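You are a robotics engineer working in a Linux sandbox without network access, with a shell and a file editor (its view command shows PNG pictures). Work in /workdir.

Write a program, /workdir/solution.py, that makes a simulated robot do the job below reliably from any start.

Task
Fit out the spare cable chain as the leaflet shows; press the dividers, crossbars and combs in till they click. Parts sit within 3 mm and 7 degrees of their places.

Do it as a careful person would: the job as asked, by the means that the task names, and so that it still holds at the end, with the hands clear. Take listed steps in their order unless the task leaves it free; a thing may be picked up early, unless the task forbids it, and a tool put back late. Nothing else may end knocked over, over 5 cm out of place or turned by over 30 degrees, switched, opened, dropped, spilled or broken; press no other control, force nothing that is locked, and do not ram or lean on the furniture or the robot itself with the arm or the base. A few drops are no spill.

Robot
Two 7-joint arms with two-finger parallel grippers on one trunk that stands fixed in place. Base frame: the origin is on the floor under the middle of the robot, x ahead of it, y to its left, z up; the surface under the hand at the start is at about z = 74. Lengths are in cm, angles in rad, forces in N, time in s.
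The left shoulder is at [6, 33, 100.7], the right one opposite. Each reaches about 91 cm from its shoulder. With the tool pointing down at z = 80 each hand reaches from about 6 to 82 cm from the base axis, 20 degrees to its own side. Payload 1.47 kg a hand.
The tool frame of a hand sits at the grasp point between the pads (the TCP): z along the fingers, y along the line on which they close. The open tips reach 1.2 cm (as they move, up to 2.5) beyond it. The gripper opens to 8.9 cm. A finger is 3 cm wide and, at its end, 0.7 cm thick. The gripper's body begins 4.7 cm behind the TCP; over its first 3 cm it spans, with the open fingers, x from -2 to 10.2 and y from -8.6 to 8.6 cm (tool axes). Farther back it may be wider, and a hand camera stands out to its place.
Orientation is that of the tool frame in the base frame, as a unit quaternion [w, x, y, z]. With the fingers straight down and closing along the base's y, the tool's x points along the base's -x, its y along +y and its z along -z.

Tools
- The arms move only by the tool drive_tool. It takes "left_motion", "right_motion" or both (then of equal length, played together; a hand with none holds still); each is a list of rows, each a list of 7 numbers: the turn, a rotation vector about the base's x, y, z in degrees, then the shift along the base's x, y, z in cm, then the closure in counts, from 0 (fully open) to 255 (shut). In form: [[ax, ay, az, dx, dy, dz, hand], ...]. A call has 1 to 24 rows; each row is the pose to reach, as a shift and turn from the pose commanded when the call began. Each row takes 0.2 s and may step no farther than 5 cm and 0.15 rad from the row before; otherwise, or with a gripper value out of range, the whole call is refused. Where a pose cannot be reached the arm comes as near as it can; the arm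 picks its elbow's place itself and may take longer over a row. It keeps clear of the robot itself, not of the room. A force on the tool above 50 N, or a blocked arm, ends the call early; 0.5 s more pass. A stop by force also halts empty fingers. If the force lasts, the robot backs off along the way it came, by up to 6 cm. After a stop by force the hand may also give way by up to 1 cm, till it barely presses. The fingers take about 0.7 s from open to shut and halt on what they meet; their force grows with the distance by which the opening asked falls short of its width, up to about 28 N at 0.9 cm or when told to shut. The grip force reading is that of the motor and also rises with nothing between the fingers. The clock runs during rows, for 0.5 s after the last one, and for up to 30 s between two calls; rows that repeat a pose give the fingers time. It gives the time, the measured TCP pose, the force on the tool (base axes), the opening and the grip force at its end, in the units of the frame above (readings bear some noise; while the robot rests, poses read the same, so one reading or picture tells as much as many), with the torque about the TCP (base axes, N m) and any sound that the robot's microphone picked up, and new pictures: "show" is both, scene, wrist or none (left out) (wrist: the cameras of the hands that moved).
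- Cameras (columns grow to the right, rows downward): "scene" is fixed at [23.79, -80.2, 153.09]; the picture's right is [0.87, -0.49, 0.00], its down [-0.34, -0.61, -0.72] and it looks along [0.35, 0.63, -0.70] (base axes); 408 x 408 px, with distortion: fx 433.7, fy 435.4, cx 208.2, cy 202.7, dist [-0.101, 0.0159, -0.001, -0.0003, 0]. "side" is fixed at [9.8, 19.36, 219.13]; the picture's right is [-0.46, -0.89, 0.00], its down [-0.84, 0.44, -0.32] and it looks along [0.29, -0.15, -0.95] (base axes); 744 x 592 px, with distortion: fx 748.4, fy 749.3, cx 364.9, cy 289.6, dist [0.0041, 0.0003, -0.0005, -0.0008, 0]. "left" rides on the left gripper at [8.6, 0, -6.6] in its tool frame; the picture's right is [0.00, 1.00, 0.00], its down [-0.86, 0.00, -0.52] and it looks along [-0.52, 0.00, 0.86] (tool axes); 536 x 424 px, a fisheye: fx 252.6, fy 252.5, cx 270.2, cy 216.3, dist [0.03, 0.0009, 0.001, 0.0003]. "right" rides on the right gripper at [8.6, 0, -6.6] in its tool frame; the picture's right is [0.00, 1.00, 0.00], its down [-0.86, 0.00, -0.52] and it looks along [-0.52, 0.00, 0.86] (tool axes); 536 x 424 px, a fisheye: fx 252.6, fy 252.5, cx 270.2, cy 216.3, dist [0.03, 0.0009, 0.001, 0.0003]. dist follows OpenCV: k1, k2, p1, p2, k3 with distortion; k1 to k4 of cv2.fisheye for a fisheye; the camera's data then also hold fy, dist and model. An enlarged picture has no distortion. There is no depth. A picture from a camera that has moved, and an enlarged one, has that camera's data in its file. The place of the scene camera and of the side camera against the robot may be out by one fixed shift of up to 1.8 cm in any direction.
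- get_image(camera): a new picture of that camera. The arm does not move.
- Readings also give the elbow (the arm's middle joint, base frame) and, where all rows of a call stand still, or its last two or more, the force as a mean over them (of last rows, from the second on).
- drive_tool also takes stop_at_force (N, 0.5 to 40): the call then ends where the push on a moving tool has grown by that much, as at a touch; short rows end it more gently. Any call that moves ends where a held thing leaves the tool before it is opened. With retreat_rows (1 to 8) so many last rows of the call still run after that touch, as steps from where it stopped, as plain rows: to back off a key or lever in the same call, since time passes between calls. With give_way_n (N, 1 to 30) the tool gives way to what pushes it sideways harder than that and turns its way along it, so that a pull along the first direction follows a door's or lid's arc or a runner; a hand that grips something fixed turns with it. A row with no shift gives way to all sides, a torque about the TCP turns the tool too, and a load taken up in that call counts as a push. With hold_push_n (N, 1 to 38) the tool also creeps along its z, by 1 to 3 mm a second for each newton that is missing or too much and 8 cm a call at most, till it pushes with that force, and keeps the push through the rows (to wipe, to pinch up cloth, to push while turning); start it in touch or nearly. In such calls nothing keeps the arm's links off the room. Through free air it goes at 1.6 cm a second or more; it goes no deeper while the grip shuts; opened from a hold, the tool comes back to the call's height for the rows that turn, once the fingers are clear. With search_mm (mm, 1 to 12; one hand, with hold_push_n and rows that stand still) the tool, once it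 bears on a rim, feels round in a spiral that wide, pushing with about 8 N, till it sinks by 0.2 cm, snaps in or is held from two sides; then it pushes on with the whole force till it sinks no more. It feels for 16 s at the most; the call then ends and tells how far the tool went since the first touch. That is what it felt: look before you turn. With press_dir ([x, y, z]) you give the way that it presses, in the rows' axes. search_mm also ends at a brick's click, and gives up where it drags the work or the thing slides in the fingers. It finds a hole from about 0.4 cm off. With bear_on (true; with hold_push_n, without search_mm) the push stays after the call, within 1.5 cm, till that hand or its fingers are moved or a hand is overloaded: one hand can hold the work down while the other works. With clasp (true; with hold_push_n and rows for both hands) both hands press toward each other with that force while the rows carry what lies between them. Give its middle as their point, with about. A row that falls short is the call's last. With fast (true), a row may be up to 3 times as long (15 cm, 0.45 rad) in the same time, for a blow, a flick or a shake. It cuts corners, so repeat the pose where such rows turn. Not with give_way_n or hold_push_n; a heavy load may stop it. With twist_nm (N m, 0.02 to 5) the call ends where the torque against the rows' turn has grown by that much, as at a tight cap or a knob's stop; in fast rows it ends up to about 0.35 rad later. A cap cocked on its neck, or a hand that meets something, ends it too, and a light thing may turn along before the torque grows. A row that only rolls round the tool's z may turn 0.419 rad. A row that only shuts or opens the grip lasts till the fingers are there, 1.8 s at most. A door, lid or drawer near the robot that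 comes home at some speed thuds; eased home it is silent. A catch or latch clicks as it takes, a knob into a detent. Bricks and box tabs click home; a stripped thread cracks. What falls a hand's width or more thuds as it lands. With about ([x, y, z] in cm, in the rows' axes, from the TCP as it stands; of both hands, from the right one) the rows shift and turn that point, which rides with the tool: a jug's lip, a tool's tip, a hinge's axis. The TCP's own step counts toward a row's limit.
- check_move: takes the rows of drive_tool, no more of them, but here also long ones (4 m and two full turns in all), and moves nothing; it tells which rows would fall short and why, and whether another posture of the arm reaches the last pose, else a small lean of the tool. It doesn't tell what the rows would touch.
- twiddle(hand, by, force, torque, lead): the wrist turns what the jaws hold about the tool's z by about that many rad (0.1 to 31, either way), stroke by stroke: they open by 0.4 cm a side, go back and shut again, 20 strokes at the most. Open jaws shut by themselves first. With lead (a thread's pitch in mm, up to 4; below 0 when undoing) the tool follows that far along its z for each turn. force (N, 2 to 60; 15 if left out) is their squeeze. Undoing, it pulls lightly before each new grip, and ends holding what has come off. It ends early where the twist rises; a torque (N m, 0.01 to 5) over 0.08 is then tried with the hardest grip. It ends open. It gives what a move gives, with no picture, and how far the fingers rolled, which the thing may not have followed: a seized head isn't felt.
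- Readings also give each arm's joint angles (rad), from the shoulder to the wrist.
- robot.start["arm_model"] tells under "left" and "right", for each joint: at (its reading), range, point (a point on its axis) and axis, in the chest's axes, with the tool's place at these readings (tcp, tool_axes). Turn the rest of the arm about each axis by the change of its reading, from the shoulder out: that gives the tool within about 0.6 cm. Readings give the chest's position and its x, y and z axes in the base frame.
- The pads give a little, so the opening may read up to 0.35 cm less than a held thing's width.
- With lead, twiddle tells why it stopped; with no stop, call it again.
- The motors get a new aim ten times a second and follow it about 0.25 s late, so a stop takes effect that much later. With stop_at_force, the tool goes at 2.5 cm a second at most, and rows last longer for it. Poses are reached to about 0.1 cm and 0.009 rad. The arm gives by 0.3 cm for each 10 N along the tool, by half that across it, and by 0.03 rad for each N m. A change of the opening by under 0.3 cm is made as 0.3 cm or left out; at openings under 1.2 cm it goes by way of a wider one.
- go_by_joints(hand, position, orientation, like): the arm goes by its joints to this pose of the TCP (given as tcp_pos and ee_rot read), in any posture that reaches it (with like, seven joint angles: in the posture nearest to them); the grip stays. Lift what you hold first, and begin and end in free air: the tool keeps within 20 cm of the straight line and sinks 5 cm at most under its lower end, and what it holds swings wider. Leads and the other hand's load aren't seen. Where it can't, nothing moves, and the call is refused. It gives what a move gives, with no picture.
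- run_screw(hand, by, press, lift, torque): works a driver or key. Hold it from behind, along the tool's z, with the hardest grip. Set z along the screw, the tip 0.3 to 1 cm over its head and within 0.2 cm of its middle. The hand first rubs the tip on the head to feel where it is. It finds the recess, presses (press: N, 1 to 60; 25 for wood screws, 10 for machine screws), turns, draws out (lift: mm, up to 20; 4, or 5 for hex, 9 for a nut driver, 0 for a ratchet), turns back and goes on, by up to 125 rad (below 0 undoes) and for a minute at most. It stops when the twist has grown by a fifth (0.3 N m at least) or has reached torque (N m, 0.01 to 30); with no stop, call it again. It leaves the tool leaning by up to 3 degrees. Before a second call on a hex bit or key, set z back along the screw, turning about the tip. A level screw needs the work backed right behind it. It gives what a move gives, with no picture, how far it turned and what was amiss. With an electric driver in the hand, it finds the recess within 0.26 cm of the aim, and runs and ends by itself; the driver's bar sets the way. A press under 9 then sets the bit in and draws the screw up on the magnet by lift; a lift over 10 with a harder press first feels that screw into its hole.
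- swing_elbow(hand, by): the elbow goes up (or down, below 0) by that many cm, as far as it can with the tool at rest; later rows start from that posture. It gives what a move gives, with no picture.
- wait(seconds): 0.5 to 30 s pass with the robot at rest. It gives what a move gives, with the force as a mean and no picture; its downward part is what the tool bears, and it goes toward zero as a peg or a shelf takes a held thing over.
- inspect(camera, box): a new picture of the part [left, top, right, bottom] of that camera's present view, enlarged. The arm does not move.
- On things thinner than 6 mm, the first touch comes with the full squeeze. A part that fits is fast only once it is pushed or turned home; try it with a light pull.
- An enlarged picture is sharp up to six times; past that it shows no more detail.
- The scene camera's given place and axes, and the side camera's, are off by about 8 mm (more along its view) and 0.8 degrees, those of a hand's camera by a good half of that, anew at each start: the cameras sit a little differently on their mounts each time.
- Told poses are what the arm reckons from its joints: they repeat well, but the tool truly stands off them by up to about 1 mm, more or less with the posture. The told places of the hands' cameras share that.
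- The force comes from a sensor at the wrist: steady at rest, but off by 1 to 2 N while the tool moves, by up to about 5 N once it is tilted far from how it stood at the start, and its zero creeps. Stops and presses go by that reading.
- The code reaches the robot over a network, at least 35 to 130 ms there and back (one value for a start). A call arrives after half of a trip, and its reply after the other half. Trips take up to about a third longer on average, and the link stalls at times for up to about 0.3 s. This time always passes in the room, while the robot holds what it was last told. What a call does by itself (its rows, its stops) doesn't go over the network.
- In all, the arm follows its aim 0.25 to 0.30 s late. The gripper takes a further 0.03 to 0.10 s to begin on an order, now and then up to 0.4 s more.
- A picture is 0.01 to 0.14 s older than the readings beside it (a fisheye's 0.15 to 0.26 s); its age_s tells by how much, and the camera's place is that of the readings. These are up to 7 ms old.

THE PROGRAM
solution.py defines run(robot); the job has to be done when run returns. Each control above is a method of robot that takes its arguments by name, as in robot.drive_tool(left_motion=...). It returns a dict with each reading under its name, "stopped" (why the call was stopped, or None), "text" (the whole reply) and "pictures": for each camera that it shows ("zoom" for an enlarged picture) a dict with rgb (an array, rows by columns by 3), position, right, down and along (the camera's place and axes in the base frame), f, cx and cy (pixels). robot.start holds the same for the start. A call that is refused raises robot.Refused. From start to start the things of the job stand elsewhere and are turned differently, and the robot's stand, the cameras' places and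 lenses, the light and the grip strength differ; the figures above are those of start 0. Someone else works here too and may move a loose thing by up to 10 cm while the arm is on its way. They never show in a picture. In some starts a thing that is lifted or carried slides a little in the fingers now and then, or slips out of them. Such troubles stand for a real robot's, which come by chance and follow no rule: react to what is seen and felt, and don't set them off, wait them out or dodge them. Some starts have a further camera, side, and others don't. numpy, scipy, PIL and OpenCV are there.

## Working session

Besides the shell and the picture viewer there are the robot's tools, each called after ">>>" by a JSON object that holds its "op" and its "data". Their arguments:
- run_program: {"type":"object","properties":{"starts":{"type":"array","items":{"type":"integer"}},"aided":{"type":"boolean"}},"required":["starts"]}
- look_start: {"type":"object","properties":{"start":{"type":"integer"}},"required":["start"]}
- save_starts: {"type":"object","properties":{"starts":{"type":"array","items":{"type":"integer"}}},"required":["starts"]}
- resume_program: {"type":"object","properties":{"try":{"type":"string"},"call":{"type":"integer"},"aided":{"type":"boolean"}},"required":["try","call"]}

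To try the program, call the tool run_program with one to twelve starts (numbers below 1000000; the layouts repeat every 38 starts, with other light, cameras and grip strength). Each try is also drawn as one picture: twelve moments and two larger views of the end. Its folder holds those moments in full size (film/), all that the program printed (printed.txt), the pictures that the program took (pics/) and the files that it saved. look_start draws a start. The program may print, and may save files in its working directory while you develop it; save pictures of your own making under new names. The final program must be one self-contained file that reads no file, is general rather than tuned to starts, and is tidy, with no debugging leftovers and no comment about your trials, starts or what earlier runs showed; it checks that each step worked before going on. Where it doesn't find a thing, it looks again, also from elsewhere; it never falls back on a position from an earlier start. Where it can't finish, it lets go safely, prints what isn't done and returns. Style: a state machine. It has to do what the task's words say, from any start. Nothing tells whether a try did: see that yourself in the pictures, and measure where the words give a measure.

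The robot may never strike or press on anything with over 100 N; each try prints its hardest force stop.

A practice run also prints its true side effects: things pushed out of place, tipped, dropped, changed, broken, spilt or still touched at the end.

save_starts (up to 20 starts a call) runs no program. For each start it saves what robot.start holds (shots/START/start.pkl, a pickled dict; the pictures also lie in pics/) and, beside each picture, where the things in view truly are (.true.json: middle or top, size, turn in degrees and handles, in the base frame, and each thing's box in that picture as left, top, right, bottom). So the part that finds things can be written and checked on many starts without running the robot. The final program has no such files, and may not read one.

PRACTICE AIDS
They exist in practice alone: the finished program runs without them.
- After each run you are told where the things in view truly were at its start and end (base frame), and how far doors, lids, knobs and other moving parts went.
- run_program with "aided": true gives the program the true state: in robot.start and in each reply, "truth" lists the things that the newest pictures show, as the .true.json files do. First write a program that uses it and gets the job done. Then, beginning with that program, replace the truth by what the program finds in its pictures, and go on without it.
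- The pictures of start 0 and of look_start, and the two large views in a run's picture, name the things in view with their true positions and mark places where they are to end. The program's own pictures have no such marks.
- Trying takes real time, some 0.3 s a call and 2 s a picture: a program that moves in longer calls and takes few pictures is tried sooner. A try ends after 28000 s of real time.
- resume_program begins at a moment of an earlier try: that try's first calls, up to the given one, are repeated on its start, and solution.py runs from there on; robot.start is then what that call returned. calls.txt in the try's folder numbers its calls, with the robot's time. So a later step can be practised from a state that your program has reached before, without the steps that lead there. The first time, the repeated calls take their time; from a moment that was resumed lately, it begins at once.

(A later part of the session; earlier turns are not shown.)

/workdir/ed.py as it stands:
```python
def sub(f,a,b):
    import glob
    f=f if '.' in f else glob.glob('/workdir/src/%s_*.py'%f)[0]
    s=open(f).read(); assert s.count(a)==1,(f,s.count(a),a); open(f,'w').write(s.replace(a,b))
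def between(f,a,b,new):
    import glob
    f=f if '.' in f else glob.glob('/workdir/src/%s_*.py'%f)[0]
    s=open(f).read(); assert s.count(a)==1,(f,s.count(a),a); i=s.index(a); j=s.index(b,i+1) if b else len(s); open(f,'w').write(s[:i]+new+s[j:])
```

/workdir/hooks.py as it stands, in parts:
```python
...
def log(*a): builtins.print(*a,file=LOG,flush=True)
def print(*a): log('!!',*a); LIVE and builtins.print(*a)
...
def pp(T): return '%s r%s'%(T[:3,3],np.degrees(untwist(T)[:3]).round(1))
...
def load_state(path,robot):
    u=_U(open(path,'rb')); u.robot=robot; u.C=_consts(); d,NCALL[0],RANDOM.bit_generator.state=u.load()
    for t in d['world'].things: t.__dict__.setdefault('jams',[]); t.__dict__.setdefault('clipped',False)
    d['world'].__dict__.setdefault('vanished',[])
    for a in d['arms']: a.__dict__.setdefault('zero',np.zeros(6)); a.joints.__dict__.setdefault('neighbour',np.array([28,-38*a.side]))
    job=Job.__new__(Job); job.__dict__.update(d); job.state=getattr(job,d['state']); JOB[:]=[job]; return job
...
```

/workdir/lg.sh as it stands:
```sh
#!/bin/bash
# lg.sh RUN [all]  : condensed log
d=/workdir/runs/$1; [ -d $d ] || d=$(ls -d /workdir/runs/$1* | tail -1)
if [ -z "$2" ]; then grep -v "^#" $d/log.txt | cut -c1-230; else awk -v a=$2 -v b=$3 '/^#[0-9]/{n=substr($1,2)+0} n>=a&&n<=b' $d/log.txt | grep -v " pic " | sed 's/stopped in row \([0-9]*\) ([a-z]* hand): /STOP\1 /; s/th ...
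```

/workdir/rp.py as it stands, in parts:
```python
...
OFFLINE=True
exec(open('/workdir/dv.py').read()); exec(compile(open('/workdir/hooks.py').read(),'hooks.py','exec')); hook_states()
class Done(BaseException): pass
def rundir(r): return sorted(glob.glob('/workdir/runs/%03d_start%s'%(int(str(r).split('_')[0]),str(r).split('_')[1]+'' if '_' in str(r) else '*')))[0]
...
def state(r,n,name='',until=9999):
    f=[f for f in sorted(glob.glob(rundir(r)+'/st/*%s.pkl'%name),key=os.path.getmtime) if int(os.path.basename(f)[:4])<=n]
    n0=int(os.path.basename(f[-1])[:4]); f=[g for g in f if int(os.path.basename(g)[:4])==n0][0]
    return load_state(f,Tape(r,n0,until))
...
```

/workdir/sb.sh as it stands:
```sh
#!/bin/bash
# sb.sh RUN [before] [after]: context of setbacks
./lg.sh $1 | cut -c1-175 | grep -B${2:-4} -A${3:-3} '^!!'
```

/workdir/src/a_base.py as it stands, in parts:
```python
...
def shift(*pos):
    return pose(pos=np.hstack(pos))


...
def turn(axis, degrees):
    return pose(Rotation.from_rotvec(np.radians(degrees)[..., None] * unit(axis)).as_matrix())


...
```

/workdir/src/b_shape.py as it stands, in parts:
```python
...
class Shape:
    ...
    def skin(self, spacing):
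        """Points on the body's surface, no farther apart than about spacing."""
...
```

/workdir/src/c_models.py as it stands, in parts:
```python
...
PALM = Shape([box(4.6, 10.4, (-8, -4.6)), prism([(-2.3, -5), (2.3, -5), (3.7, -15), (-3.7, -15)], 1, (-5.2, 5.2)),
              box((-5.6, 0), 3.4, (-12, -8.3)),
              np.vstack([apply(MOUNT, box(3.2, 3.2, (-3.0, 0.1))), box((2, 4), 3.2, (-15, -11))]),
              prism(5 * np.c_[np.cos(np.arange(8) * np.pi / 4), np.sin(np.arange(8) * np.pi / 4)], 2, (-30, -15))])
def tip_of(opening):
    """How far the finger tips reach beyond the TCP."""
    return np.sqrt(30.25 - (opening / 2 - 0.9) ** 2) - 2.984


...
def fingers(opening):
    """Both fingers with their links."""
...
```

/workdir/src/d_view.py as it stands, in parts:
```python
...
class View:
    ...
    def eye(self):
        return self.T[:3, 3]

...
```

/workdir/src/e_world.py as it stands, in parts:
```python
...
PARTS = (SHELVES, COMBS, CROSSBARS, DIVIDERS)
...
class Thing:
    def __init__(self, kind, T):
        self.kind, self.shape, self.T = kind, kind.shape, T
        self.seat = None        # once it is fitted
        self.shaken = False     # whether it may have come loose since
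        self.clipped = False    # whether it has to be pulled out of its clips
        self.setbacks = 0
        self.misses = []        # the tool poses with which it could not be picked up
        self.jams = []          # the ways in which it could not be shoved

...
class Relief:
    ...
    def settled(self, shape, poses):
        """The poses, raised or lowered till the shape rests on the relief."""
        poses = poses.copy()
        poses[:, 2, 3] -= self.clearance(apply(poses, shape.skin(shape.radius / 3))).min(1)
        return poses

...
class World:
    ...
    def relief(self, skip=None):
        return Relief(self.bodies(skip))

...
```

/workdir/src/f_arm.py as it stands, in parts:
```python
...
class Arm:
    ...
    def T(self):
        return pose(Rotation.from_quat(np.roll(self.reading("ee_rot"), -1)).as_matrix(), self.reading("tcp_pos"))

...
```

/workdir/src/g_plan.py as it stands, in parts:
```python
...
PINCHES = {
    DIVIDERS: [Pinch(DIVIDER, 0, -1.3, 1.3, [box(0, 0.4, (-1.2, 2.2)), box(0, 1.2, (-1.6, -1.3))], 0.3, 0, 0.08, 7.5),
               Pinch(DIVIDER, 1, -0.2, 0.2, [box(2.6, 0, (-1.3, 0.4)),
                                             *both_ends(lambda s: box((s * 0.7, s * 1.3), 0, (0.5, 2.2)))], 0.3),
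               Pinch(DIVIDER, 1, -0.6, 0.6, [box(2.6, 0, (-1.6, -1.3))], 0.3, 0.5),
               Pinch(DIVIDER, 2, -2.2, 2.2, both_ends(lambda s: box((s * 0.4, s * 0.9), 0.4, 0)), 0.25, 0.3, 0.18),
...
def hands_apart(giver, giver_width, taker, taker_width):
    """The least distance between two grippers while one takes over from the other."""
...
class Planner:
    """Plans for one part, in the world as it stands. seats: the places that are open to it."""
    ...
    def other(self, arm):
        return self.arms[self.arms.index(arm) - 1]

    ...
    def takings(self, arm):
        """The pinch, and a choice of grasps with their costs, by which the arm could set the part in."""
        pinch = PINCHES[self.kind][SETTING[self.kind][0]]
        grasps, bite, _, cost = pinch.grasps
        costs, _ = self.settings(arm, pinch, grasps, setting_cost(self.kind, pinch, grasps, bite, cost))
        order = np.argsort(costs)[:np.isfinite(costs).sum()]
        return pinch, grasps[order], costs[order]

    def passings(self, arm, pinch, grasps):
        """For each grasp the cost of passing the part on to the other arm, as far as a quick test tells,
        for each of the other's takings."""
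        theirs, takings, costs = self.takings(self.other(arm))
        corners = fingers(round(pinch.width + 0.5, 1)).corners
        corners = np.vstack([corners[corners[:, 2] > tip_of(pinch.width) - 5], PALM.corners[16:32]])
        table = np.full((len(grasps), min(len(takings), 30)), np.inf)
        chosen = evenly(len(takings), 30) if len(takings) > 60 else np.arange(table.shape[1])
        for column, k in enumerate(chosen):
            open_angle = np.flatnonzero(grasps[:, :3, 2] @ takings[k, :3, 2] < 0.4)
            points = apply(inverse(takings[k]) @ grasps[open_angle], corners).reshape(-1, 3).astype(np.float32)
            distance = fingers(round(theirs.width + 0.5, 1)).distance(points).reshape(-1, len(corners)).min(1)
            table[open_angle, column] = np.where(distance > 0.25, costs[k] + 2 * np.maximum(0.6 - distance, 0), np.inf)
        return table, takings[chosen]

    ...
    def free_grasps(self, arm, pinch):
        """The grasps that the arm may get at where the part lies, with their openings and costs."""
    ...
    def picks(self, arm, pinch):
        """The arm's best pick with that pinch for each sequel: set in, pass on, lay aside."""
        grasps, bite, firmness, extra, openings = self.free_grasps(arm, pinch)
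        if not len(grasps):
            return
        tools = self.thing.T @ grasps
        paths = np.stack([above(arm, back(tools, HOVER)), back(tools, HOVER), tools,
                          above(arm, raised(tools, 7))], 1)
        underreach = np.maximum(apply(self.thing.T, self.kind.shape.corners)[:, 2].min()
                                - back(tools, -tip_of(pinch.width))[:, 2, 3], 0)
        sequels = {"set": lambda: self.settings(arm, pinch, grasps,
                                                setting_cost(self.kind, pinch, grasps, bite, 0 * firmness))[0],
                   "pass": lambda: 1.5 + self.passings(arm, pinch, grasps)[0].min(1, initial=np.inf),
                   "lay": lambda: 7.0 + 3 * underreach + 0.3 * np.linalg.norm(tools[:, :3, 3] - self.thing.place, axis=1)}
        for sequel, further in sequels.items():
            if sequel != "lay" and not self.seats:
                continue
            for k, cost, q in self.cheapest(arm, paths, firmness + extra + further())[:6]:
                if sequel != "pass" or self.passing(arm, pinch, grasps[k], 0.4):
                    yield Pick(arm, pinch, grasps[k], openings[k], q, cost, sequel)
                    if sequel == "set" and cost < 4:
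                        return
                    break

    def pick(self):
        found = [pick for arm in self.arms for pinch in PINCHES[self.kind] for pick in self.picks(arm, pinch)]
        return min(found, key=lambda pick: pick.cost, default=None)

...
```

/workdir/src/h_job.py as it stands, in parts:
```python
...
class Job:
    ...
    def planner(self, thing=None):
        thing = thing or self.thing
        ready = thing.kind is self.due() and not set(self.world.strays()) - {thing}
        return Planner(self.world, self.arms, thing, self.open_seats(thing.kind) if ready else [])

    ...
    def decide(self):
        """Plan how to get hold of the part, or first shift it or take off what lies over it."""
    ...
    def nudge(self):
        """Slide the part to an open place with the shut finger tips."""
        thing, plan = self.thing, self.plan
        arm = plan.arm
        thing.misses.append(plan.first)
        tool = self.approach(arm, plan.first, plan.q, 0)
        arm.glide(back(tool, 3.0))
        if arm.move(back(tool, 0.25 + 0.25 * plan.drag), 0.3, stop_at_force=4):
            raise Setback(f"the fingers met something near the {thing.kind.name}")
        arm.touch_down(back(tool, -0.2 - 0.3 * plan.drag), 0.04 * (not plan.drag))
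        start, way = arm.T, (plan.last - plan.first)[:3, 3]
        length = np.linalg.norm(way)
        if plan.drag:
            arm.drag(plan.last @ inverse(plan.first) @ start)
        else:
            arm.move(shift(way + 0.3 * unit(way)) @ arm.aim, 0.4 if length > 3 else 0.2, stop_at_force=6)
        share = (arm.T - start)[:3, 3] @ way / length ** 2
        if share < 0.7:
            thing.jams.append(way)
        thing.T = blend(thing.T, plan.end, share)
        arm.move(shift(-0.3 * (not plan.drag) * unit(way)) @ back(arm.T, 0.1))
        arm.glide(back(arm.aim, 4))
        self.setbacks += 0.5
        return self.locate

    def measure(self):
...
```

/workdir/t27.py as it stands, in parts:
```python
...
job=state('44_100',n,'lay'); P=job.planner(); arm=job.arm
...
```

```bash
cd /workdir; for i in $(seq 112 123); do echo "$i: $(tail -1 runs/046_start$i/log.txt) nudges $(grep -c '^== nudge' runs/046_start$i/log.txt) lays $(grep -c '^== lay' runs/046_start$i/log.txt) push $(grep -c '^== push' runs/046_start$i/log.txt) pops $(grep -c 'heard.*pop' runs/046_start$i/log.txt) search $(grep -c search_mm runs/046_start$i/log.txt)"; done; ./lg.sh 046_start113 | grep -v "refit_chain\|== locate\|== decide\|verify\|== choose\|see \|== measure\|== carry\|== align\|== let_go\|== press\|== check" | cut -c1-150 | awk 'NR>8' | head -130
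```

```text
112: END cpu 97 calls 867 pics 178 clicks 11 nudges 2 lays 1 push 0 pops 0 search 0
113: END cpu 297 calls 1702 pics 301 clicks 11 nudges 2 lays 30 push 0 pops 0 search 1
114: END cpu 125 calls 1032 pics 204 clicks 11 nudges 6 lays 2 push 0 pops 0 search 1
115: END cpu 153 calls 1018 pics 197 clicks 11 nudges 5 lays 2 push 1 pops 0 search 3
116: END cpu 261 calls 1377 pics 275 clicks 11 nudges 16 lays 3 push 0 pops 0 search 0
117: END cpu 93 calls 816 pics 169 clicks 11 nudges 1 lays 1 push 0 pops 0 search 1
118: END cpu 136 calls 993 pics 194 clicks 11 nudges 7 lays 2 push 0 pops 0 search 1
119: END cpu 78 calls 796 pics 166 clicks 11 nudges 2 lays 0 push 0 pops 0 search 1
120: END cpu 81 calls 774 pics 163 clicks 11 nudges 1 lays 0 push 0 pops 0 search 0
121: END cpu 167 calls 965 pics 209 clicks 11 nudges 3 lays 4 push 0 pops 0 search 1
122: END cpu 103 calls 831 pics 172 clicks 11 nudges 2 lays 1 push 0 pops 0 search 0
123: END cpu 97 calls 882 pics 177 clicks 11 nudges 1 lays 2 push 0 pops 0 search 2
    pick left lay pinch1 cost 9.4 gap 0.8 tilt 0 bite 0.78 (1.1s)
== pick comb call 108 cpu 14 setbacks 0.5
== lay comb call 120 cpu 15 setbacks 0.5
    relocate True 0.78 d[ 0.14  0.   -0.02] r[-0.3  0.2 -0.1] at [ 34.22 -16.    74.47] tilt 97  (0.6s)
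    pick right pass pinch0 cost 4.1 gap 1.3 tilt 1 bite 0.93 (8.5s)
== pick divider call 135 cpu 25 setbacks 1.0
== hand_over divider call 147 cpu 25 setbacks 1.0
== insert divider call 173 cpu 26 setbacks 1.0
    relocate True 0.82 d[ 0.05 -0.29 -0.03] r[-42.8 173.5 -21.9] at [43.96  7.38 74.44] tilt 97  (0.6s)
    pick left pass pinch0 cost 4.1 gap 1.3 tilt 1 bite 0.93 (6.2s)
== pick divider call 193 cpu 33 setbacks 0
!! pick: the left hand has lost what it held
== recover divider call 202 cpu 34 setbacks 1
    relocate True 0.83 d[ 0.02 -0.05 -0.01] r[-0.  -0.2 -0.2] at [43.95  7.41 74.44] tilt 97  (0.2s)
    pick right pass pinch0 cost 4.1 gap 1.3 tilt 1 bite 0.93 (7.1s)
== pick divider call 214 cpu 41 setbacks 1
== hand_over divider call 227 cpu 42 setbacks 1
!! carry: the left arm was stopped: stopped (left hand): the held thing left the tool; the commanded pose is now the measured one
== recover divider call 246 cpu 42 setbacks 2
    relocate True 0.85 d[ 1.3   0.52 -2.  ] r[ 68.6 -69.5  68.8] at [56.07  6.77 75.41] tilt 90  (1.1s)
    pick right pass pinch4 cost 10.2 gap 0.8 tilt 11 bite 0.32 (3.5s)
    nudge ('cost 2.0', 'left', 'shove', array([-0.9, -0.9]), 'tilt 5', 'moves', array([-0.2, -0.3]), 'turn 1') (3.6s)
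== nudge divider call 255 cpu 51 setbacks 2
    relocate True 0.84 d[-0.05  0.11 -0.01] r[-0.  -0.  -0.1] at [55.78  6.52 75.39] tilt 90  (0.5s)
    pick left lay pinch3 cost 9.2 gap 1.3 tilt 0 bite 0.63 (4.3s)
== pick divider call 275 cpu 56 setbacks 2.5
== lay divider call 287 cpu 57 setbacks 2.5
    relocate True 0.79 d[-0.08 -0.1   0.01] r[ 0.  -0.1  0. ] at [41.95 -0.12 74.47] tilt 97  (0.6s)
    pick right pass pinch0 cost 4.1 gap 1.3 tilt 1 bite 0.93 (7.0s)
== pick divider call 301 cpu 65 setbacks 3.0
== hand_over divider call 313 cpu 65 setbacks 3.0
== insert divider call 339 cpu 67 setbacks 3.0
    relocate True 0.77 d[-0.02 -0.02  0.01] r[-0.   0.  -0.7] at [ 44.46 -19.27  74.47] tilt 97  (0.5s)
    pick right pass pinch0 cost 4.0 gap 1.3 tilt 1 bite 0.93 (5.5s)
== pick divider call 364 cpu 73 setbacks 0
== hand_over divider call 376 cpu 73 setbacks 0
== insert divider call 402 cpu 75 setbacks 0
    relocate True 0.79 d[-0.01 -0.02  0.  ] r[ 0.   0.  -0.1] at [34.38 -4.74 74.47] tilt 97  (0.6s)
    pick left pass pinch0 cost 4.1 gap 1.3 tilt 1 bite 0.93 (10.2s)
== pick divider call 428 cpu 86 setbacks 0
== hand_over divider call 442 cpu 87 setbacks 0
== insert divider call 467 cpu 88 setbacks 0
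    relocate True 0.87 d[-0.02 -0.05 -0.01] r[  -0.   -0. -180.] at [ 71.29 -32.43  76.11] tilt 0  (0.3s)
    pick right pass pinch0 cost 4.1 gap 1.3 tilt 0 bite 1.13 (1.5s)
== pick shelf call 488 cpu 90 setbacks 0
== hand_over shelf call 500 cpu 91 setbacks 0
== insert shelf call 526 cpu 92 setbacks 0
    relocate True 0.88 d[ 0.03  0.01 -0.01] r[ -0.    0.  179.9] at [ 69.39 -26.07  76.11] tilt 0  (0.3s)
    pick right pass pinch0 cost 4.1 gap 1.3 tilt 0 bite 1.13 (1.3s)
== pick shelf call 543 cpu 94 setbacks 0
== hand_over shelf call 555 cpu 94 setbacks 0
== insert shelf call 581 cpu 96 setbacks 0
    relocate True 0.96 d[-0.01 -0.04 -0.02] r[-0. -0. -0.] at [75.98 43.52 74.68] tilt 0  (0.3s)
    pick left set pinch0 cost 2.4 gap 1.3 tilt 0 bite 1.13 (0.8s)
== pick crossbar call 598 cpu 97 setbacks 0
== insert crossbar call 619 cpu 98 setbacks 0
    relocate True 0.79 d[ 0.03  0.05 -0.02] r[-0.  -0.  -0.1] at [36.09 14.45 74.68] tilt 0  (0.3s)
    pick left set pinch0 cost 1.1 gap 1.3 tilt 0 bite 1.13 (1.9s)
== pick crossbar call 638 cpu 101 setbacks 0
== insert crossbar call 658 cpu 102 setbacks 0
    relocate True 0.98 d[-0.04 -0.   -0.01] r[-0.   0.  -0.1] at [65.   30.77 74.68] tilt 0  (0.3s)
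    pick left set pinch0 cost 1.1 gap 1.3 tilt 0 bite 1.13 (0.8s)
== pick crossbar call 678 cpu 103 setbacks 0
== insert crossbar call 700 cpu 104 setbacks 0
    relocate True 0.83 d[-0.    0.06 -0.01] r[ 0.  0. -0.] at [44.38 35.54 74.67] tilt 0  (0.3s)
    pick left set pinch0 cost 1.4 gap 1.3 tilt 0 bite 0.63 (1.3s)
== pick crossbar call 719 cpu 106 setbacks 0
== insert crossbar call 739 cpu 107 setbacks 0
    relocate True 0.98 d[0.01 0.   0.  ] r[-0.  -0.  -0.1] at [79.06 28.19 74.68] tilt 0  (0.3s)
    pick None (0.0s)
    nudge ('cost 2.7', 'left', 'shove', array([-5.8, -1.6]), 'tilt 24', 'moves', array([-5.2, -0.8]), 'turn 2') (4.7s)
== nudge crossbar call 757 cpu 113 setbacks 0
    relocate True 0.59 d[-0.33 -0.17  0.33] r[-6.2 73.  -7.2] at [73.15 27.12 75.02] tilt 73  (3.9s)
    pick left lay pinch1 cost 9.4 gap 1.3 tilt 17 bite 1.48 (1.8s)
== pick crossbar call 779 cpu 119 setbacks 0.5
== lay crossbar call 791 cpu 119 setbacks 0.5
    relocate True 0.72 d[-0.03 -0.09 -0.01] r[-0.  -0.  -0.1] at [35.97 -0.07 75.1 ] tilt 90  (0.8s)
    pick left lay pinch1 cost 8.9 gap 1.3 tilt 0 bite 1.83 (3.9s)
== pick crossbar call 805 cpu 125 setbacks 1.0
== lay crossbar call 818 cpu 125 setbacks 1.0
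    relocate True 0.72 d[-0.05 -0.04 -0.01] r[0.1 0.  0.2] at [35.94 -0.03 75.1 ] tilt 90  (0.9s)
    pick left lay pinch1 cost 8.9 gap 1.3 tilt 0 bite 1.83 (4.4s)
== pick crossbar call 832 cpu 131 setbacks 1.5
== lay crossbar call 845 cpu 132 setbacks 1.5
    relocate True 0.72 d[-0.02 -0.03 -0.01] r[-156.   -89.8    0. ] at [35.95 -0.03 75.09] tilt 90  (1.0s)
    pick left lay pinch1 cost 8.9 gap 1.3 tilt 0 bite 1.83 (4.5s)
== pick crossbar call 859 cpu 138 setbacks 2.0
== lay crossbar call 872 cpu 138 setbacks 2.0
    relocate True 0.72 d[-0.08 -0.04 -0.03] r[ 0.2  0.1 -0. ] at [35.95 -0.04 75.09] tilt 90  (0.9s)
    pick left lay pinch1 cost 8.9 gap 1.3 tilt 0 bite 1.83 (4.5s)
== pick crossbar call 887 cpu 144 setbacks 2.5
== lay crossbar call 900 cpu 145 setbacks 2.5
    relocate True 0.74 d[-0.04 -0.01 -0.01] r[-0.   0.   0.1] at [35.95 -0.01 75.1 ] tilt 90  (0.6s)
    pick left lay pinch1 cost 8.9 gap 1.3 tilt 0 bite 1.83 (4.2s)
== pick crossbar call 915 cpu 151 setbacks 3.0
== lay crossbar call 928 cpu 151 setbacks 3.0
    relocate True 0.72 d[-0.06  0.01 -0.01] r[-0.1  0.2  0.2] at [35.96  0.02 75.1 ] tilt 90  (0.8s)
    pick left lay pinch1 cost 8.9 gap 1.3 tilt 0 bite 1.83 (4.0s)
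== pick crossbar call 942 cpu 156 setbacks 3.5
== lay crossbar call 955 cpu 157 setbacks 3.5
    relocate True 0.71 d[-0.11  0.03 -0.03] r[0.1 0.4 0.2] at [35.93  0.06 75.1 ] tilt 90  (0.8s)
    pick left lay pinch1 cost 8.9 gap 1.3 tilt 0 bite 1.83 (3.8s)
== pick crossbar call 969 cpu 162 setbacks 4.0
== lay crossbar call 982 cpu 163 setbacks 4.0
    relocate True 0.73 d[-0.03 -0.02 -0.01] r[-0.   0.2  0.1] at [35.97 -0.02 75.1 ] tilt 90  (0.9s)
    pick left lay pinch1 cost 8.9 gap 1.3 tilt 0 bite 1.83 (4.2s)
== pick crossbar call 996 cpu 168 setbacks 4.5
== lay crossbar call 1009 cpu 169 setbacks 4.5
    relocate True 0.73 d[-0.03 -0.02 -0.01] r[-0.2  0.1  0.1] at [35.98 -0.03 75.1 ] tilt 90  (0.8s)
    pick left lay pinch1 cost 8.9 gap 1.3 tilt 0 bite 1.83 (3.9s)
== pick crossbar call 1023 cpu 174 setbacks 5.0
== lay crossbar call 1036 cpu 174 setbacks 5.0
    relocate True 0.72 d[-0.08  0.03 -0.01] r[-0.1  0.1  0.3] at [35.96 -0.02 75.1 ] tilt 90  (0.9s)
    pick left lay pinch1 cost 8.9 gap 1.3 tilt 0 bite 1.83 (4.3s)
== pick crossbar call 1050 cpu 180 setbacks 5.5
== lay crossbar call 1063 cpu 181 setbacks 5.5
    relocate True 0.73 d[-0.08 -0.04 -0.04] r[155.3  90.4  -0.1] at [35.97 -0.03 75.1 ] tilt 90  (0.7s)
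    pick left lay pinch1 cost 8.9 gap 1.3 tilt 0 bite 1.83 (4.1s)
== pick crossbar call 1077 cpu 186 setbacks 6.0
== lay crossbar call 1090 cpu 187 setbacks 6.0
    relocate True 0.73 d[-0.04 -0.02 -0.02] r[-0.2  0.1  0.1] at [35.94 -0.05 75.1 ] tilt 90  (0.9s)
    pick left lay pinch1 cost 8.9 gap 1.3 tilt 0 bite 1.83 (3.9s)
== pick crossbar call 1104 cpu 192 setbacks 6.5
== lay crossbar call 1117 cpu 192 setbacks 6.5
    relocate True 0.72 d[-0.04 -0.04 -0.02] r[-0.2  0.1  0.2] at [35.96 -0.05 75.09] tilt 90  (0.8s)
    pick left lay pinch1 cost 8.9 gap 1.3 tilt 0 bite 1.83 (3.7s)
== pick crossbar call 1131 cpu 197 setbacks 7.0
== lay crossbar call 1144 cpu 198 setbacks 7.0
    relocate True 0.72 d[-0.09  0.01 -0.02] r[-0.   0.3  0.1] at [35.95  0.02 75.1 ] tilt 90  (0.8s)
    pick left lay pinch1 cost 8.9 gap 1.3 tilt 0 bite 1.83 (3.6s)
```

```bash
cd /workdir && cat > t28.py <<'E'
exec(open('rp.py').read())
for a in sys.argv[1:]:
    r,n=a.split(':'); job=state(r,int(n),'decide'); t=job.thing
    log(r,n,t.kind.name,pp(t.T),t.T[:3,:3].T)
    P=job.planner()
    for arm in job.arms:
        for i,p in enumerate(PINCHES[t.kind]):
            g,b,f,e,o=P.free_grasps(arm,p)
            if len(g):
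                tab,tk=P.passings(arm,p,g); c=f+e+1.5+tab.min(1,initial=np.inf); log(arm.hand,i,len(g),'passable',np.isfinite(c).sum(),'min %.1f'%c.min())
                for k in np.argsort(c)[:min(4,np.isfinite(c).sum())]:
                    j=np.argsort(tab[k])[:min(8,np.isfinite(tab[k]).sum())]
                    log('     %.1f'%c[k],'bite %.2f'%b[k],g[k][:3,3],g[k][:3,2],[round(hands_apart(g[k],p.width,tk[m],P.takings(P.other(arm))[0].width),2) for m in j])
            for k in P.picks(arm,p): log('  ',arm.hand,i,k.sequel,'%.1f'%k.cost)
E
python t28.py 46_113:805
```

```text
46_113 805 crossbar [35.97 -0.07 75.1 ] r[-23.6  87.8  23.6] [[-0.   -0.   -1.  ]
 [-0.5   0.86  0.  ]
 [ 0.86  0.5  -0.  ]]
left 1 564 passable 307 min 4.2
     4.2 bite 1.48 [-1.99  0.    0.35] [1. 0. 0.] [np.float64(-0.33), np.float64(-0.33), np.float64(-0.33), np.float64(-0.33), np.float64(-0.35), np.float64(-0.34), np.float64(-0.34), np.float64(-0.35)]
     4.2 bite 1.48 [-1.99  0.    0.35] [1. 0. 0.] [np.float64(-0.33), np.float64(-0.33), np.float64(-0.33), np.float64(-0.33), np.float64(-0.35), np.float64(-0.34), np.float64(-0.34), np.float64(-0.35)]
     4.2 bite 1.48 [-1.99 -2.    0.35] [1. 0. 0.] [np.float64(-0.33), np.float64(-0.33), np.float64(-0.28), np.float64(0.22), np.float64(-0.33), np.float64(-0.34), np.float64(-0.33), np.float64(-0.35)]
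     4.2 bite 1.48 [-1.99  1.    0.35] [1. 0. 0.] [np.float64(-0.33), np.float64(-0.33), np.float64(-0.33), np.float64(-0.33), np.float64(-0.34), np.float64(-0.34), np.float64(-0.35), np.float64(-0.34)]
   left 1 lay 8.9
right 1 568 passable 323 min 4.2
     4.2 bite 1.48 [-1.99  0.    0.35] [1. 0. 0.] [np.float64(-0.33), np.float64(-0.33), np.float64(-0.33), np.float64(-0.33), np.float64(-0.35), np.float64(-0.34), np.float64(-0.33), np.float64(-0.35)]
     4.2 bite 1.48 [-1.99  0.    0.35] [1. 0. 0.] [np.float64(-0.33), np.float64(-0.33), np.float64(-0.33), np.float64(-0.33), np.float64(-0.35), np.float64(-0.34), np.float64(-0.33), np.float64(-0.35)]
     4.2 bite 1.48 [-1.99  2.    0.35] [1. 0. 0.] [np.float64(-0.33), np.float64(-0.33), np.float64(-0.33), np.float64(-0.33), np.float64(-0.34), np.float64(-0.34), np.float64(-0.33), np.float64(-0.35)]
     4.2 bite 1.48 [-1.99  1.    0.35] [1. 0. 0.] [np.float64(-0.33), np.float64(-0.33), np.float64(-0.33), np.float64(-0.33), np.float64(-0.34), np.float64(-0.34), np.float64(-0.33), np.float64(-0.35)]
   right 1 lay 8.9
```

```bash
cd /workdir && sed -n '/def skin/,/def hides/p;/def distance/,/^$/p' src/b_shape.py | head -60; python - <<'E'
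exec(open('/workdir/dv.py').read())
f=fingers(1.2); t=tip_of(1.2)
builtins=__import__('builtins')
for s in (0.6,0.8,1.0,1.3): p=f.skin(s); builtins.print(s,(p[:,2]>t-5).sum(),(p[:,2]>t-2).sum())
builtins.print((f.corners[:,2]>t-5).sum(),len(np.unique(f.corners[f.corners[:,2]>t-5].round(1),axis=0)))
E
```

```text
    def distance(self, points):
        """A lower bound of the signed distance to the body."""
        d = self.planes[:, :3] @ np.asarray(points).T + self.planes[:, 3:]
        return np.maximum.reduceat(d, self.first).min(0)

    def skin(self, spacing):
        """Points on the body's surface, no farther apart than about spacing."""
        points = [self.corners]
        for corners, faces in zip(self.solids, self.faces):
            for face in faces:
                rim = corners[np.abs(corners @ face[:3] + face[3]) < 1e-5]
                local = frame(face[:3], rim[1] - rim[0], rim[0])
                flat = apply(inverse(local), rim)
                axes = [np.linspace(a, b, int(np.ceil((b - a) / spacing - 1e-6)) + 1)
                        for a, b in zip(flat.min(0)[:2], flat.max(0)[:2])]
                grid = apply(local, np.stack(np.meshgrid(*axes, [0.0]), -1).reshape(-1, 3))
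                points.append(grid[(grid @ faces[:, :3].T + faces[:, 3]).max(1) < 1e-4])
        points = np.vstack(points)
        points = points[np.unique(np.round(points * 2 / spacing), axis=0, return_index=True)[1]]
        return points[self.distance(points) > -1e-3]

    def seen_edges(self, eye, choose=None):
        """Points, tangents and outward directions of the edges that the eye sees, and which of
        them are outlines. choose picks among the points before the hidden ones are sorted out."""
        point, tangent, side_a, side_b = self.edges.transpose(1, 0, 2)
        sight = unit(eye - point)
        a, b = (sight * side_a).sum(1) > 0, (sight * side_b).sum(1) > 0
        sharp = (side_a * side_b).sum(1) < 0.85
        seen = np.flatnonzero(((a != b) | (a & sharp)) & (np.abs((sight * tangent).sum(1)) < 0.96))
        if choose:
            seen = seen[choose(point[seen])]
        seen = seen[~self.hides(eye, point[seen])]
        outline = (a != b)[seen]
        middle = unit(side_a[seen] + side_b[seen])
        across = unit(np.cross(tangent[seen], sight[seen]))
        across *= np.sign((across * middle).sum(1, keepdims=True) + 1e-9)
        inset = self.rounding * sharp[seen, None] * (np.where(outline[:, None], across, middle) - 2 ** 0.5 * middle)
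        return point[seen] + inset, tangent[seen], across, outline

    @cached_property
    def aspects(self):
        """For each of the SIGHTS a few seen edge points with their tangents, and points on the seen faces."""
        skin = self.skin(self.radius / 12)
        edges, faces = [], []
        for sight in SIGHTS:
            points, tangents, _, outline = self.seen_edges((28 + self.radius) * sight, lambda p: evenly(len(p), 240))
            weight = np.cumsum(np.where(outline, 1, 0.4) * np.linalg.norm(np.cross(tangents, sight), axis=1))
            chosen = np.searchsorted(weight, (np.arange(56) + 0.5) / 56 * weight[-1])
            edges.append(np.stack([points[chosen], tangents[chosen]], 1))
            faces.append(skin[np.random.default_rng(len(faces)).choice(len(skin), 24)] * 0.92)
        return np.array(edges, np.float32), np.array(faces, np.float32)


def evenly(count, limit):
    return np.linspace(0, count - 1, min(count, limit)).astype(int)


def paint(canvas, corners, slopes):
    """Raise the canvas, inside the hull of the corners (pixels), to the least of the affine slopes."""
    low = np.maximum(np.floor(corners.min(0)).astype(int), 0)
0.6 518 224
0.8 243 108
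1.0 214 76
1.3 136 56
104 96
```

```bash
cd /workdir && python - <<'E'
exec(open('ed.py').read())
sub('g','''        corners = fingers(round(pinch.width + 0.5, 1)).corners
        corners = np.vstack([corners[corners[:, 2] > tip_of(pinch.width) - 5], PALM.corners[16:32]])
''','''        outline = fingers(round(pinch.width + 0.5, 1)).skin(1.3)
        outline = np.vstack([outline[outline[:, 2] > tip_of(pinch.width) - 5], PALM.corners[16:32]])
''')
sub('g','''grasps[open_angle], corners).reshape''','''grasps[open_angle], outline).reshape''')
sub('g','''.reshape(-1, len(corners)).min(1)''','''.reshape(-1, len(outline)).min(1)''')
sub('g','''"lay": lambda: 7.0 + 3 * underreach + 0.3 * np.linalg.norm(tools[:, :3, 3] - self.thing.place, axis=1)}''','''"lay": lambda: 7.0 + 1.5 * self.thing.lays + 3 * underreach
                   + 0.3 * np.linalg.norm(tools[:, :3, 3] - self.thing.place, axis=1)}''')
sub('e','''        self.setbacks = 0
''','''        self.setbacks = 0
        self.lays = 0           # how often it has been laid aside
''')
sub('h','''        self.setbacks += 0.5
        return self.locate if self.planner().seats''','''        self.setbacks += 0.5
        self.thing.lays += 1
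        return self.locate if self.planner().seats''')
sub('hooks.py',"t.__dict__.setdefault('clipped',False)","t.__dict__.setdefault('clipped',False); t.__dict__.setdefault('lays',0)")
E
sed -i 's/\[round(hands_apart(\(.*\)),2) for m in j\]/np.array([hands_apart(\1) for m in j])/' t28.py; python t28.py 46_113:805 46_113:779; ./lg.sh 046_start113 | grep -v "refit_chain\|== locate\|== decide\|verify\|== choose\|see \|== measure\|== carry\|== align\|== let_go\|== press\|== check" | cut -c1-150 | tail -28
```

```text
46_113 805 crossbar [35.97 -0.07 75.1 ] r[-23.6  87.8  23.6] [[-0.   -0.   -1.  ]
 [-0.5   0.86  0.  ]
 [ 0.86  0.5  -0.  ]]
left 1 564 passable 168 min 5.6
     5.6 bite 1.83 [-1.96 -2.6   0.35] [0.97 0.26 0.  ] [0.45 0.11 0.5 ]
     5.6 bite 1.83 [-1.96 -2.6   0.35] [0.97 0.26 0.  ] [0.45 0.11 0.5 ]
     5.6 bite 1.48 [-2.3  -2.69  0.35] [0.97 0.26 0.  ] [0.43 0.06 0.06 0.06 0.11 0.5 ]
     5.6 bite 1.48 [-2.3  -2.69  0.35] [0.97 0.26 0.  ] [0.43 0.06 0.06 0.06 0.11 0.5 ]
   left 1 pass 5.6
   left 1 lay 8.9
right 1 568 passable 172 min 5.6
     5.6 bite 1.83 [-1.96 -2.6   0.35] [0.97 0.26 0.  ] [0.45 0.45 0.11 0.47 0.5 ]
     5.6 bite 1.83 [-1.96 -2.6   0.35] [0.97 0.26 0.  ] [0.45 0.45 0.11 0.47 0.5 ]
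     5.6 bite 1.48 [-2.3  -2.69  0.35] [0.97 0.26 0.  ] [0.43 0.43 0.06 0.06 0.11 0.06 0.45 0.5 ]
     5.6 bite 1.48 [-2.3  -2.69  0.35] [0.97 0.26 0.  ] [0.43 0.43 0.06 0.06 0.11 0.06 0.45 0.5 ]
   right 1 pass 5.7
   right 1 lay 8.9
46_113 779 crossbar [73.15 27.12 75.02] r[-0.4 73.2  0.6] [[ 0.29  0.   -0.96]
 [-0.01  1.    0.  ]
 [ 0.96  0.01  0.29]]
left 1 506 passable 162 min 5.8
     5.8 bite 1.48 [-2.3  -2.69  0.35] [0.97 0.26 0.  ] [0.43 0.06 0.06 0.06 0.11 0.5 ]
     5.8 bite 1.48 [-2.3  -2.69  0.35] [0.97 0.26 0.  ] [0.43 0.06 0.06 0.06 0.11 0.5 ]
     6.0 bite 0.93 [-2.83 -2.83  0.35] [0.97 0.26 0.  ] [0.51 0.57]
     6.0 bite 0.93 [-2.83 -2.83  0.35] [0.97 0.26 0.  ] [0.51 0.57]
   left 1 pass 5.8
   left 1 lay 9.4
== lay crossbar call 1470 cpu 265 setbacks 13.0
    relocate True 0.73 d[-0.05 -0.02 -0.01] r[-155.9  -90.     0.3] at [35.99 -0.   75.1 ] tilt 90  (0.8s)
    pick left lay pinch1 cost 8.9 gap 1.3 tilt 0 bite 1.83 (3.7s)
== pick crossbar call 1484 cpu 270 setbacks 13.5
== lay crossbar call 1497 cpu 270 setbacks 13.5
    relocate True 0.73 d[-0.04 -0.01 -0.01] r[155.6  90.3  -0.2] at [35.98  0.01 75.09] tilt 90  (0.8s)
    pick left lay pinch1 cost 8.9 gap 1.3 tilt 0 bite 1.83 (3.9s)
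== pick crossbar call 1511 cpu 276 setbacks 14.0
!! pick: the left hand has lost what it held
== recover crossbar call 1521 cpu 276 setbacks 15.0
    relocate True 0.72 d[-0.05  0.01 -0.01] r[-0.1  0.1  0.2] at [35.98  0.05 75.09] tilt 90  (0.8s)
    pick left pass pinch1 cost 4.8 gap 1.3 tilt 15 bite 1.83 (3.5s)
== pick crossbar call 1533 cpu 280 setbacks 15.0
== hand_over crossbar call 1546 cpu 281 setbacks 15.0
== insert crossbar call 1572 cpu 282 setbacks 15.0
    relocate True 0.81 d[ 0.    0.07 -0.02] r[ 0.  -0.2 -0.3] at [ 38.   -29.92  74.59] tilt 90  (0.3s)
    pick right pass pinch1 cost 4.1 gap 1.3 tilt 0 bite 0.63 (5.2s)
== pick comb call 1591 cpu 288 setbacks 0
== hand_over comb call 1603 cpu 289 setbacks 0
== insert comb call 1628 cpu 290 setbacks 0
    relocate True 0.85 d[ 0.04  0.04 -0.02] r[ 0.  0. -0.] at [49.22 25.28 74.59] tilt 90  (0.2s)
    pick left pass pinch1 cost 4.1 gap 1.3 tilt 0 bite 0.63 (4.9s)
== pick comb call 1650 cpu 295 setbacks 0
== hand_over comb call 1662 cpu 296 setbacks 0
== insert comb call 1689 cpu 297 setbacks 0
STOPPED
!! Not done: 1 x comb
END cpu 297 calls 1702 pics 301 clicks 11
```

```bash
cd /workdir && cat > t29.py <<'E'
# every way to lie at an open place: is there a pick that leads on?
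exec(open('rp.py').read())
Planner.pick=Planner.pick.__closure__[[type(c.cell_contents).__name__=='function' and c.cell_contents.__name__=='pick' for c in Planner.pick.__closure__].index(True)].cell_contents
def first(name):
    for f in sorted(glob.glob(rundir('46_120')+'/st/*decide.pkl')):
        j=state('46_120',int(os.path.basename(f)[:4]),'decide')
        if j.thing.kind.name==name: return j
R={'divider':[turn(X,97),turn(Y,90),np.eye(4),turn(X,180)],'shelf':[np.eye(4),turn(Y,90)],'crossbar':[np.eye(4),turn(Y,180),turn(Y,90)],'comb':[turn(Y,90),np.eye(4),turn(X,180),turn(X,90)]}
for name in sys.argv[1:]:
    job=first(name); t=job.thing; job.world.things=[u for u in job.world.things if u is t or u.seat is not None or u.kind not in PARTS]
    for i,rest in enumerate(R[name]):
        out=[]
        for a,pos in ((0,(38,-2)),(70,(36,12)),(130,(40,-14)),(215,(38,30)),(290,(72,-28))):
            P=job.planner(); t.T=P.relief.settled(t.shape,(shift(*pos,74)@turn(Z,a)@rest)[None])[0]; p=job.planner().pick()
            out.append(p and '%s%d %.1f'%(p.sequel,PINCHES[t.kind].index(p.pinch),p.cost))
        log(name,i,out)
E
(python t29.py divider shelf > o1.txt 2>&1 &) ; python t29.py crossbar comb; sleep 20; cat o1.txt
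```

```text
crossbar 0 ['set0 1.1', 'set0 1.1', 'set0 1.1', 'set0 1.1', 'set0 1.0']
crossbar 1 ['pass0 4.0', 'pass0 3.9', 'pass0 4.0', 'pass0 4.1', 'pass0 3.8']
crossbar 2 ['pass1 5.4', 'pass1 5.5', 'pass1 5.6', 'pass1 6.3', 'pass1 5.3']
comb 0 ['pass1 4.3', 'pass1 4.3', 'pass1 4.2', 'pass1 4.5', 'pass1 3.9']
comb 1 ['set0 0.8', 'set0 0.8', 'set0 0.8', 'set0 0.8', 'set0 0.8']
comb 2 ['pass0 3.3', 'pass0 3.3', 'pass0 3.3', 'pass0 3.3', 'pass0 3.3']
comb 3 ['pass0 3.2', 'pass0 3.2', 'pass0 3.2', 'pass0 3.2', 'pass0 3.2']
divider 0 ['pass0 4.1', 'pass0 4.2', 'pass0 4.1', 'pass0 4.2', 'pass0 4.0']
divider 1 ['pass2 3.9', 'pass2 3.9', 'pass2 3.9', 'pass2 3.9', 'pass2 4.2']
divider 2 ['set1 0.8', 'set1 0.9', 'set1 0.9', 'set1 0.8', 'set1 0.9']
```

```bash
cd /workdir && ./sb.sh 046_start115 5 5 | head -40; ./sb.sh 046_start112 4 3;  ./sb.sh 046_start118 4 3; ./sb.sh 046_start117 4 3
```

```text
== let_go divider call 476 cpu 101 setbacks 0
== check divider call 479 cpu 101 setbacks 0
    verify 0.72 n236 d[-0.04  0.18  0.06] r[-0.1 -0.1 -0.4]  (0.0s)
== push divider call 481 cpu 101 setbacks 0
    verify 0.66 n251 d[-0.17  0.09  0.  ] r[ 0.1 -0.2  0.3]  (0.0s)
!! push: the divider does not click
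== recover divider call 500 cpu 102 setbacks 1
== locate divider call 500 cpu 102 setbacks 1
    refit_chain True 0.78 n654 moved [-0.22 -0.09 -0.  ] now [56.3   4.96 73.97] r[0.  0.  0.3] (0.1s)
    relocate True 0.68 d[-0.18 -0.06  0.2 ] r[   0.2   -0.3 -179.8] at [54.58 -1.22 76.93] tilt 0  (2.0s)
== decide divider call 507 cpu 104 setbacks 1
--
    relocate True 0.86 d[-0.05  0.03 -0.02] r[-0.  0. -0.] at [52.36 32.73 74.68] tilt 0  (0.2s)
== decide crossbar call 829 cpu 130 setbacks 0
    pick left set pinch0 cost 1.3 gap 1.3 tilt 0 bite 0.63 (0.8s)
== pick crossbar call 829 cpu 131 setbacks 0
    verify 0.80 n190 d[ 0.   -0.19 -0.  ] r[-0.   0.1  0. ]  (0.1s)
!! pick: the jaws shut to 0.0 cm on the crossbar, not to 2.2
== recover crossbar call 838 cpu 131 setbacks 1
== locate crossbar call 841 cpu 131 setbacks 1
    relocate True 0.80 d[ 5.84  1.59 -0.01] r[ -0.    0.  178.5] at [58.2  34.32 74.67] tilt 0  (1.2s)
== locate crossbar call 848 cpu 133 setbacks 1.25
    relocate True 0.87 d[-0.02 -0.01  0.  ] r[-0.   0.  -0.1] at [58.18 34.31 74.68] tilt 0  (0.2s)
== decide crossbar call 460 cpu 53 setbacks 0
    pick left set pinch0 cost 1.1 gap 1.3 tilt 0 bite 1.13 (1.5s)
== pick crossbar call 460 cpu 54 setbacks 0
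    verify 0.93 n190 d[ 0.04 -0.01 -0.07] r[ 0.2 -0.2 -0.1]  (0.0s)
!! pick: the jaws shut to 0.0 cm on the crossbar, not to 2.2
== recover crossbar call 469 cpu 55 setbacks 1
== locate crossbar call 471 cpu 55 setbacks 1
    relocate True 0.73 d[ 7.59 -0.56  0.01] r[-0.   0.  -1.7] at [62.16 43.76 74.69] tilt 0  (1.3s)
    pick right lay pinch1 cost 10.1 gap 1.3 tilt 15 bite 0.50 (0.4s)
    nudge ('cost 3.3', 'right', 'shove', array([0.9, 0.5]), 'tilt 1', 'moves', array([0.2, 0.1]), 'turn 0') (5.0s)
== pick shelf call 289 cpu 48 setbacks 0.75
    verify 0.98 n188 d[ 0.04  0.06 -0.05] r[ 0.5  0.  -0. ]  (0.0s)
!! pick: the jaws shut to 6.4 cm on the shelf, not to 5.2
== recover shelf call 298 cpu 48 setbacks 1.75
== locate shelf call 300 cpu 48 setbacks 1.75
    relocate True 0.66 d[-0.01 -0.03 -0.05] r[ 11.9 179.5   4.5] at [ 62.93 -24.34  76.07] tilt 177  (0.3s)
    relocate True 0.77 d[ 0.03  0.05 -0.01] r[-0.  -0.  -0.1] at [82.55 42.02 74.68] tilt 0  (0.2s)
== decide crossbar call 454 cpu 56 setbacks 0
    pick left set pinch0 cost 3.1 gap 1.3 tilt 15 bite 1.13 (0.5s)
== pick crossbar call 454 cpu 57 setbacks 0
!! pick: the left arm fell 0.5 cm and 0 degrees short
== recover crossbar call 458 cpu 57 setbacks 1
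== locate crossbar call 459 cpu 57 setbacks 1
    relocate True 0.74 d[-0.03 -0.02 -0.  ] r[ -0.1   0.  179.9] at [82.53 42.01 74.68] tilt 0  (0.8s)
```

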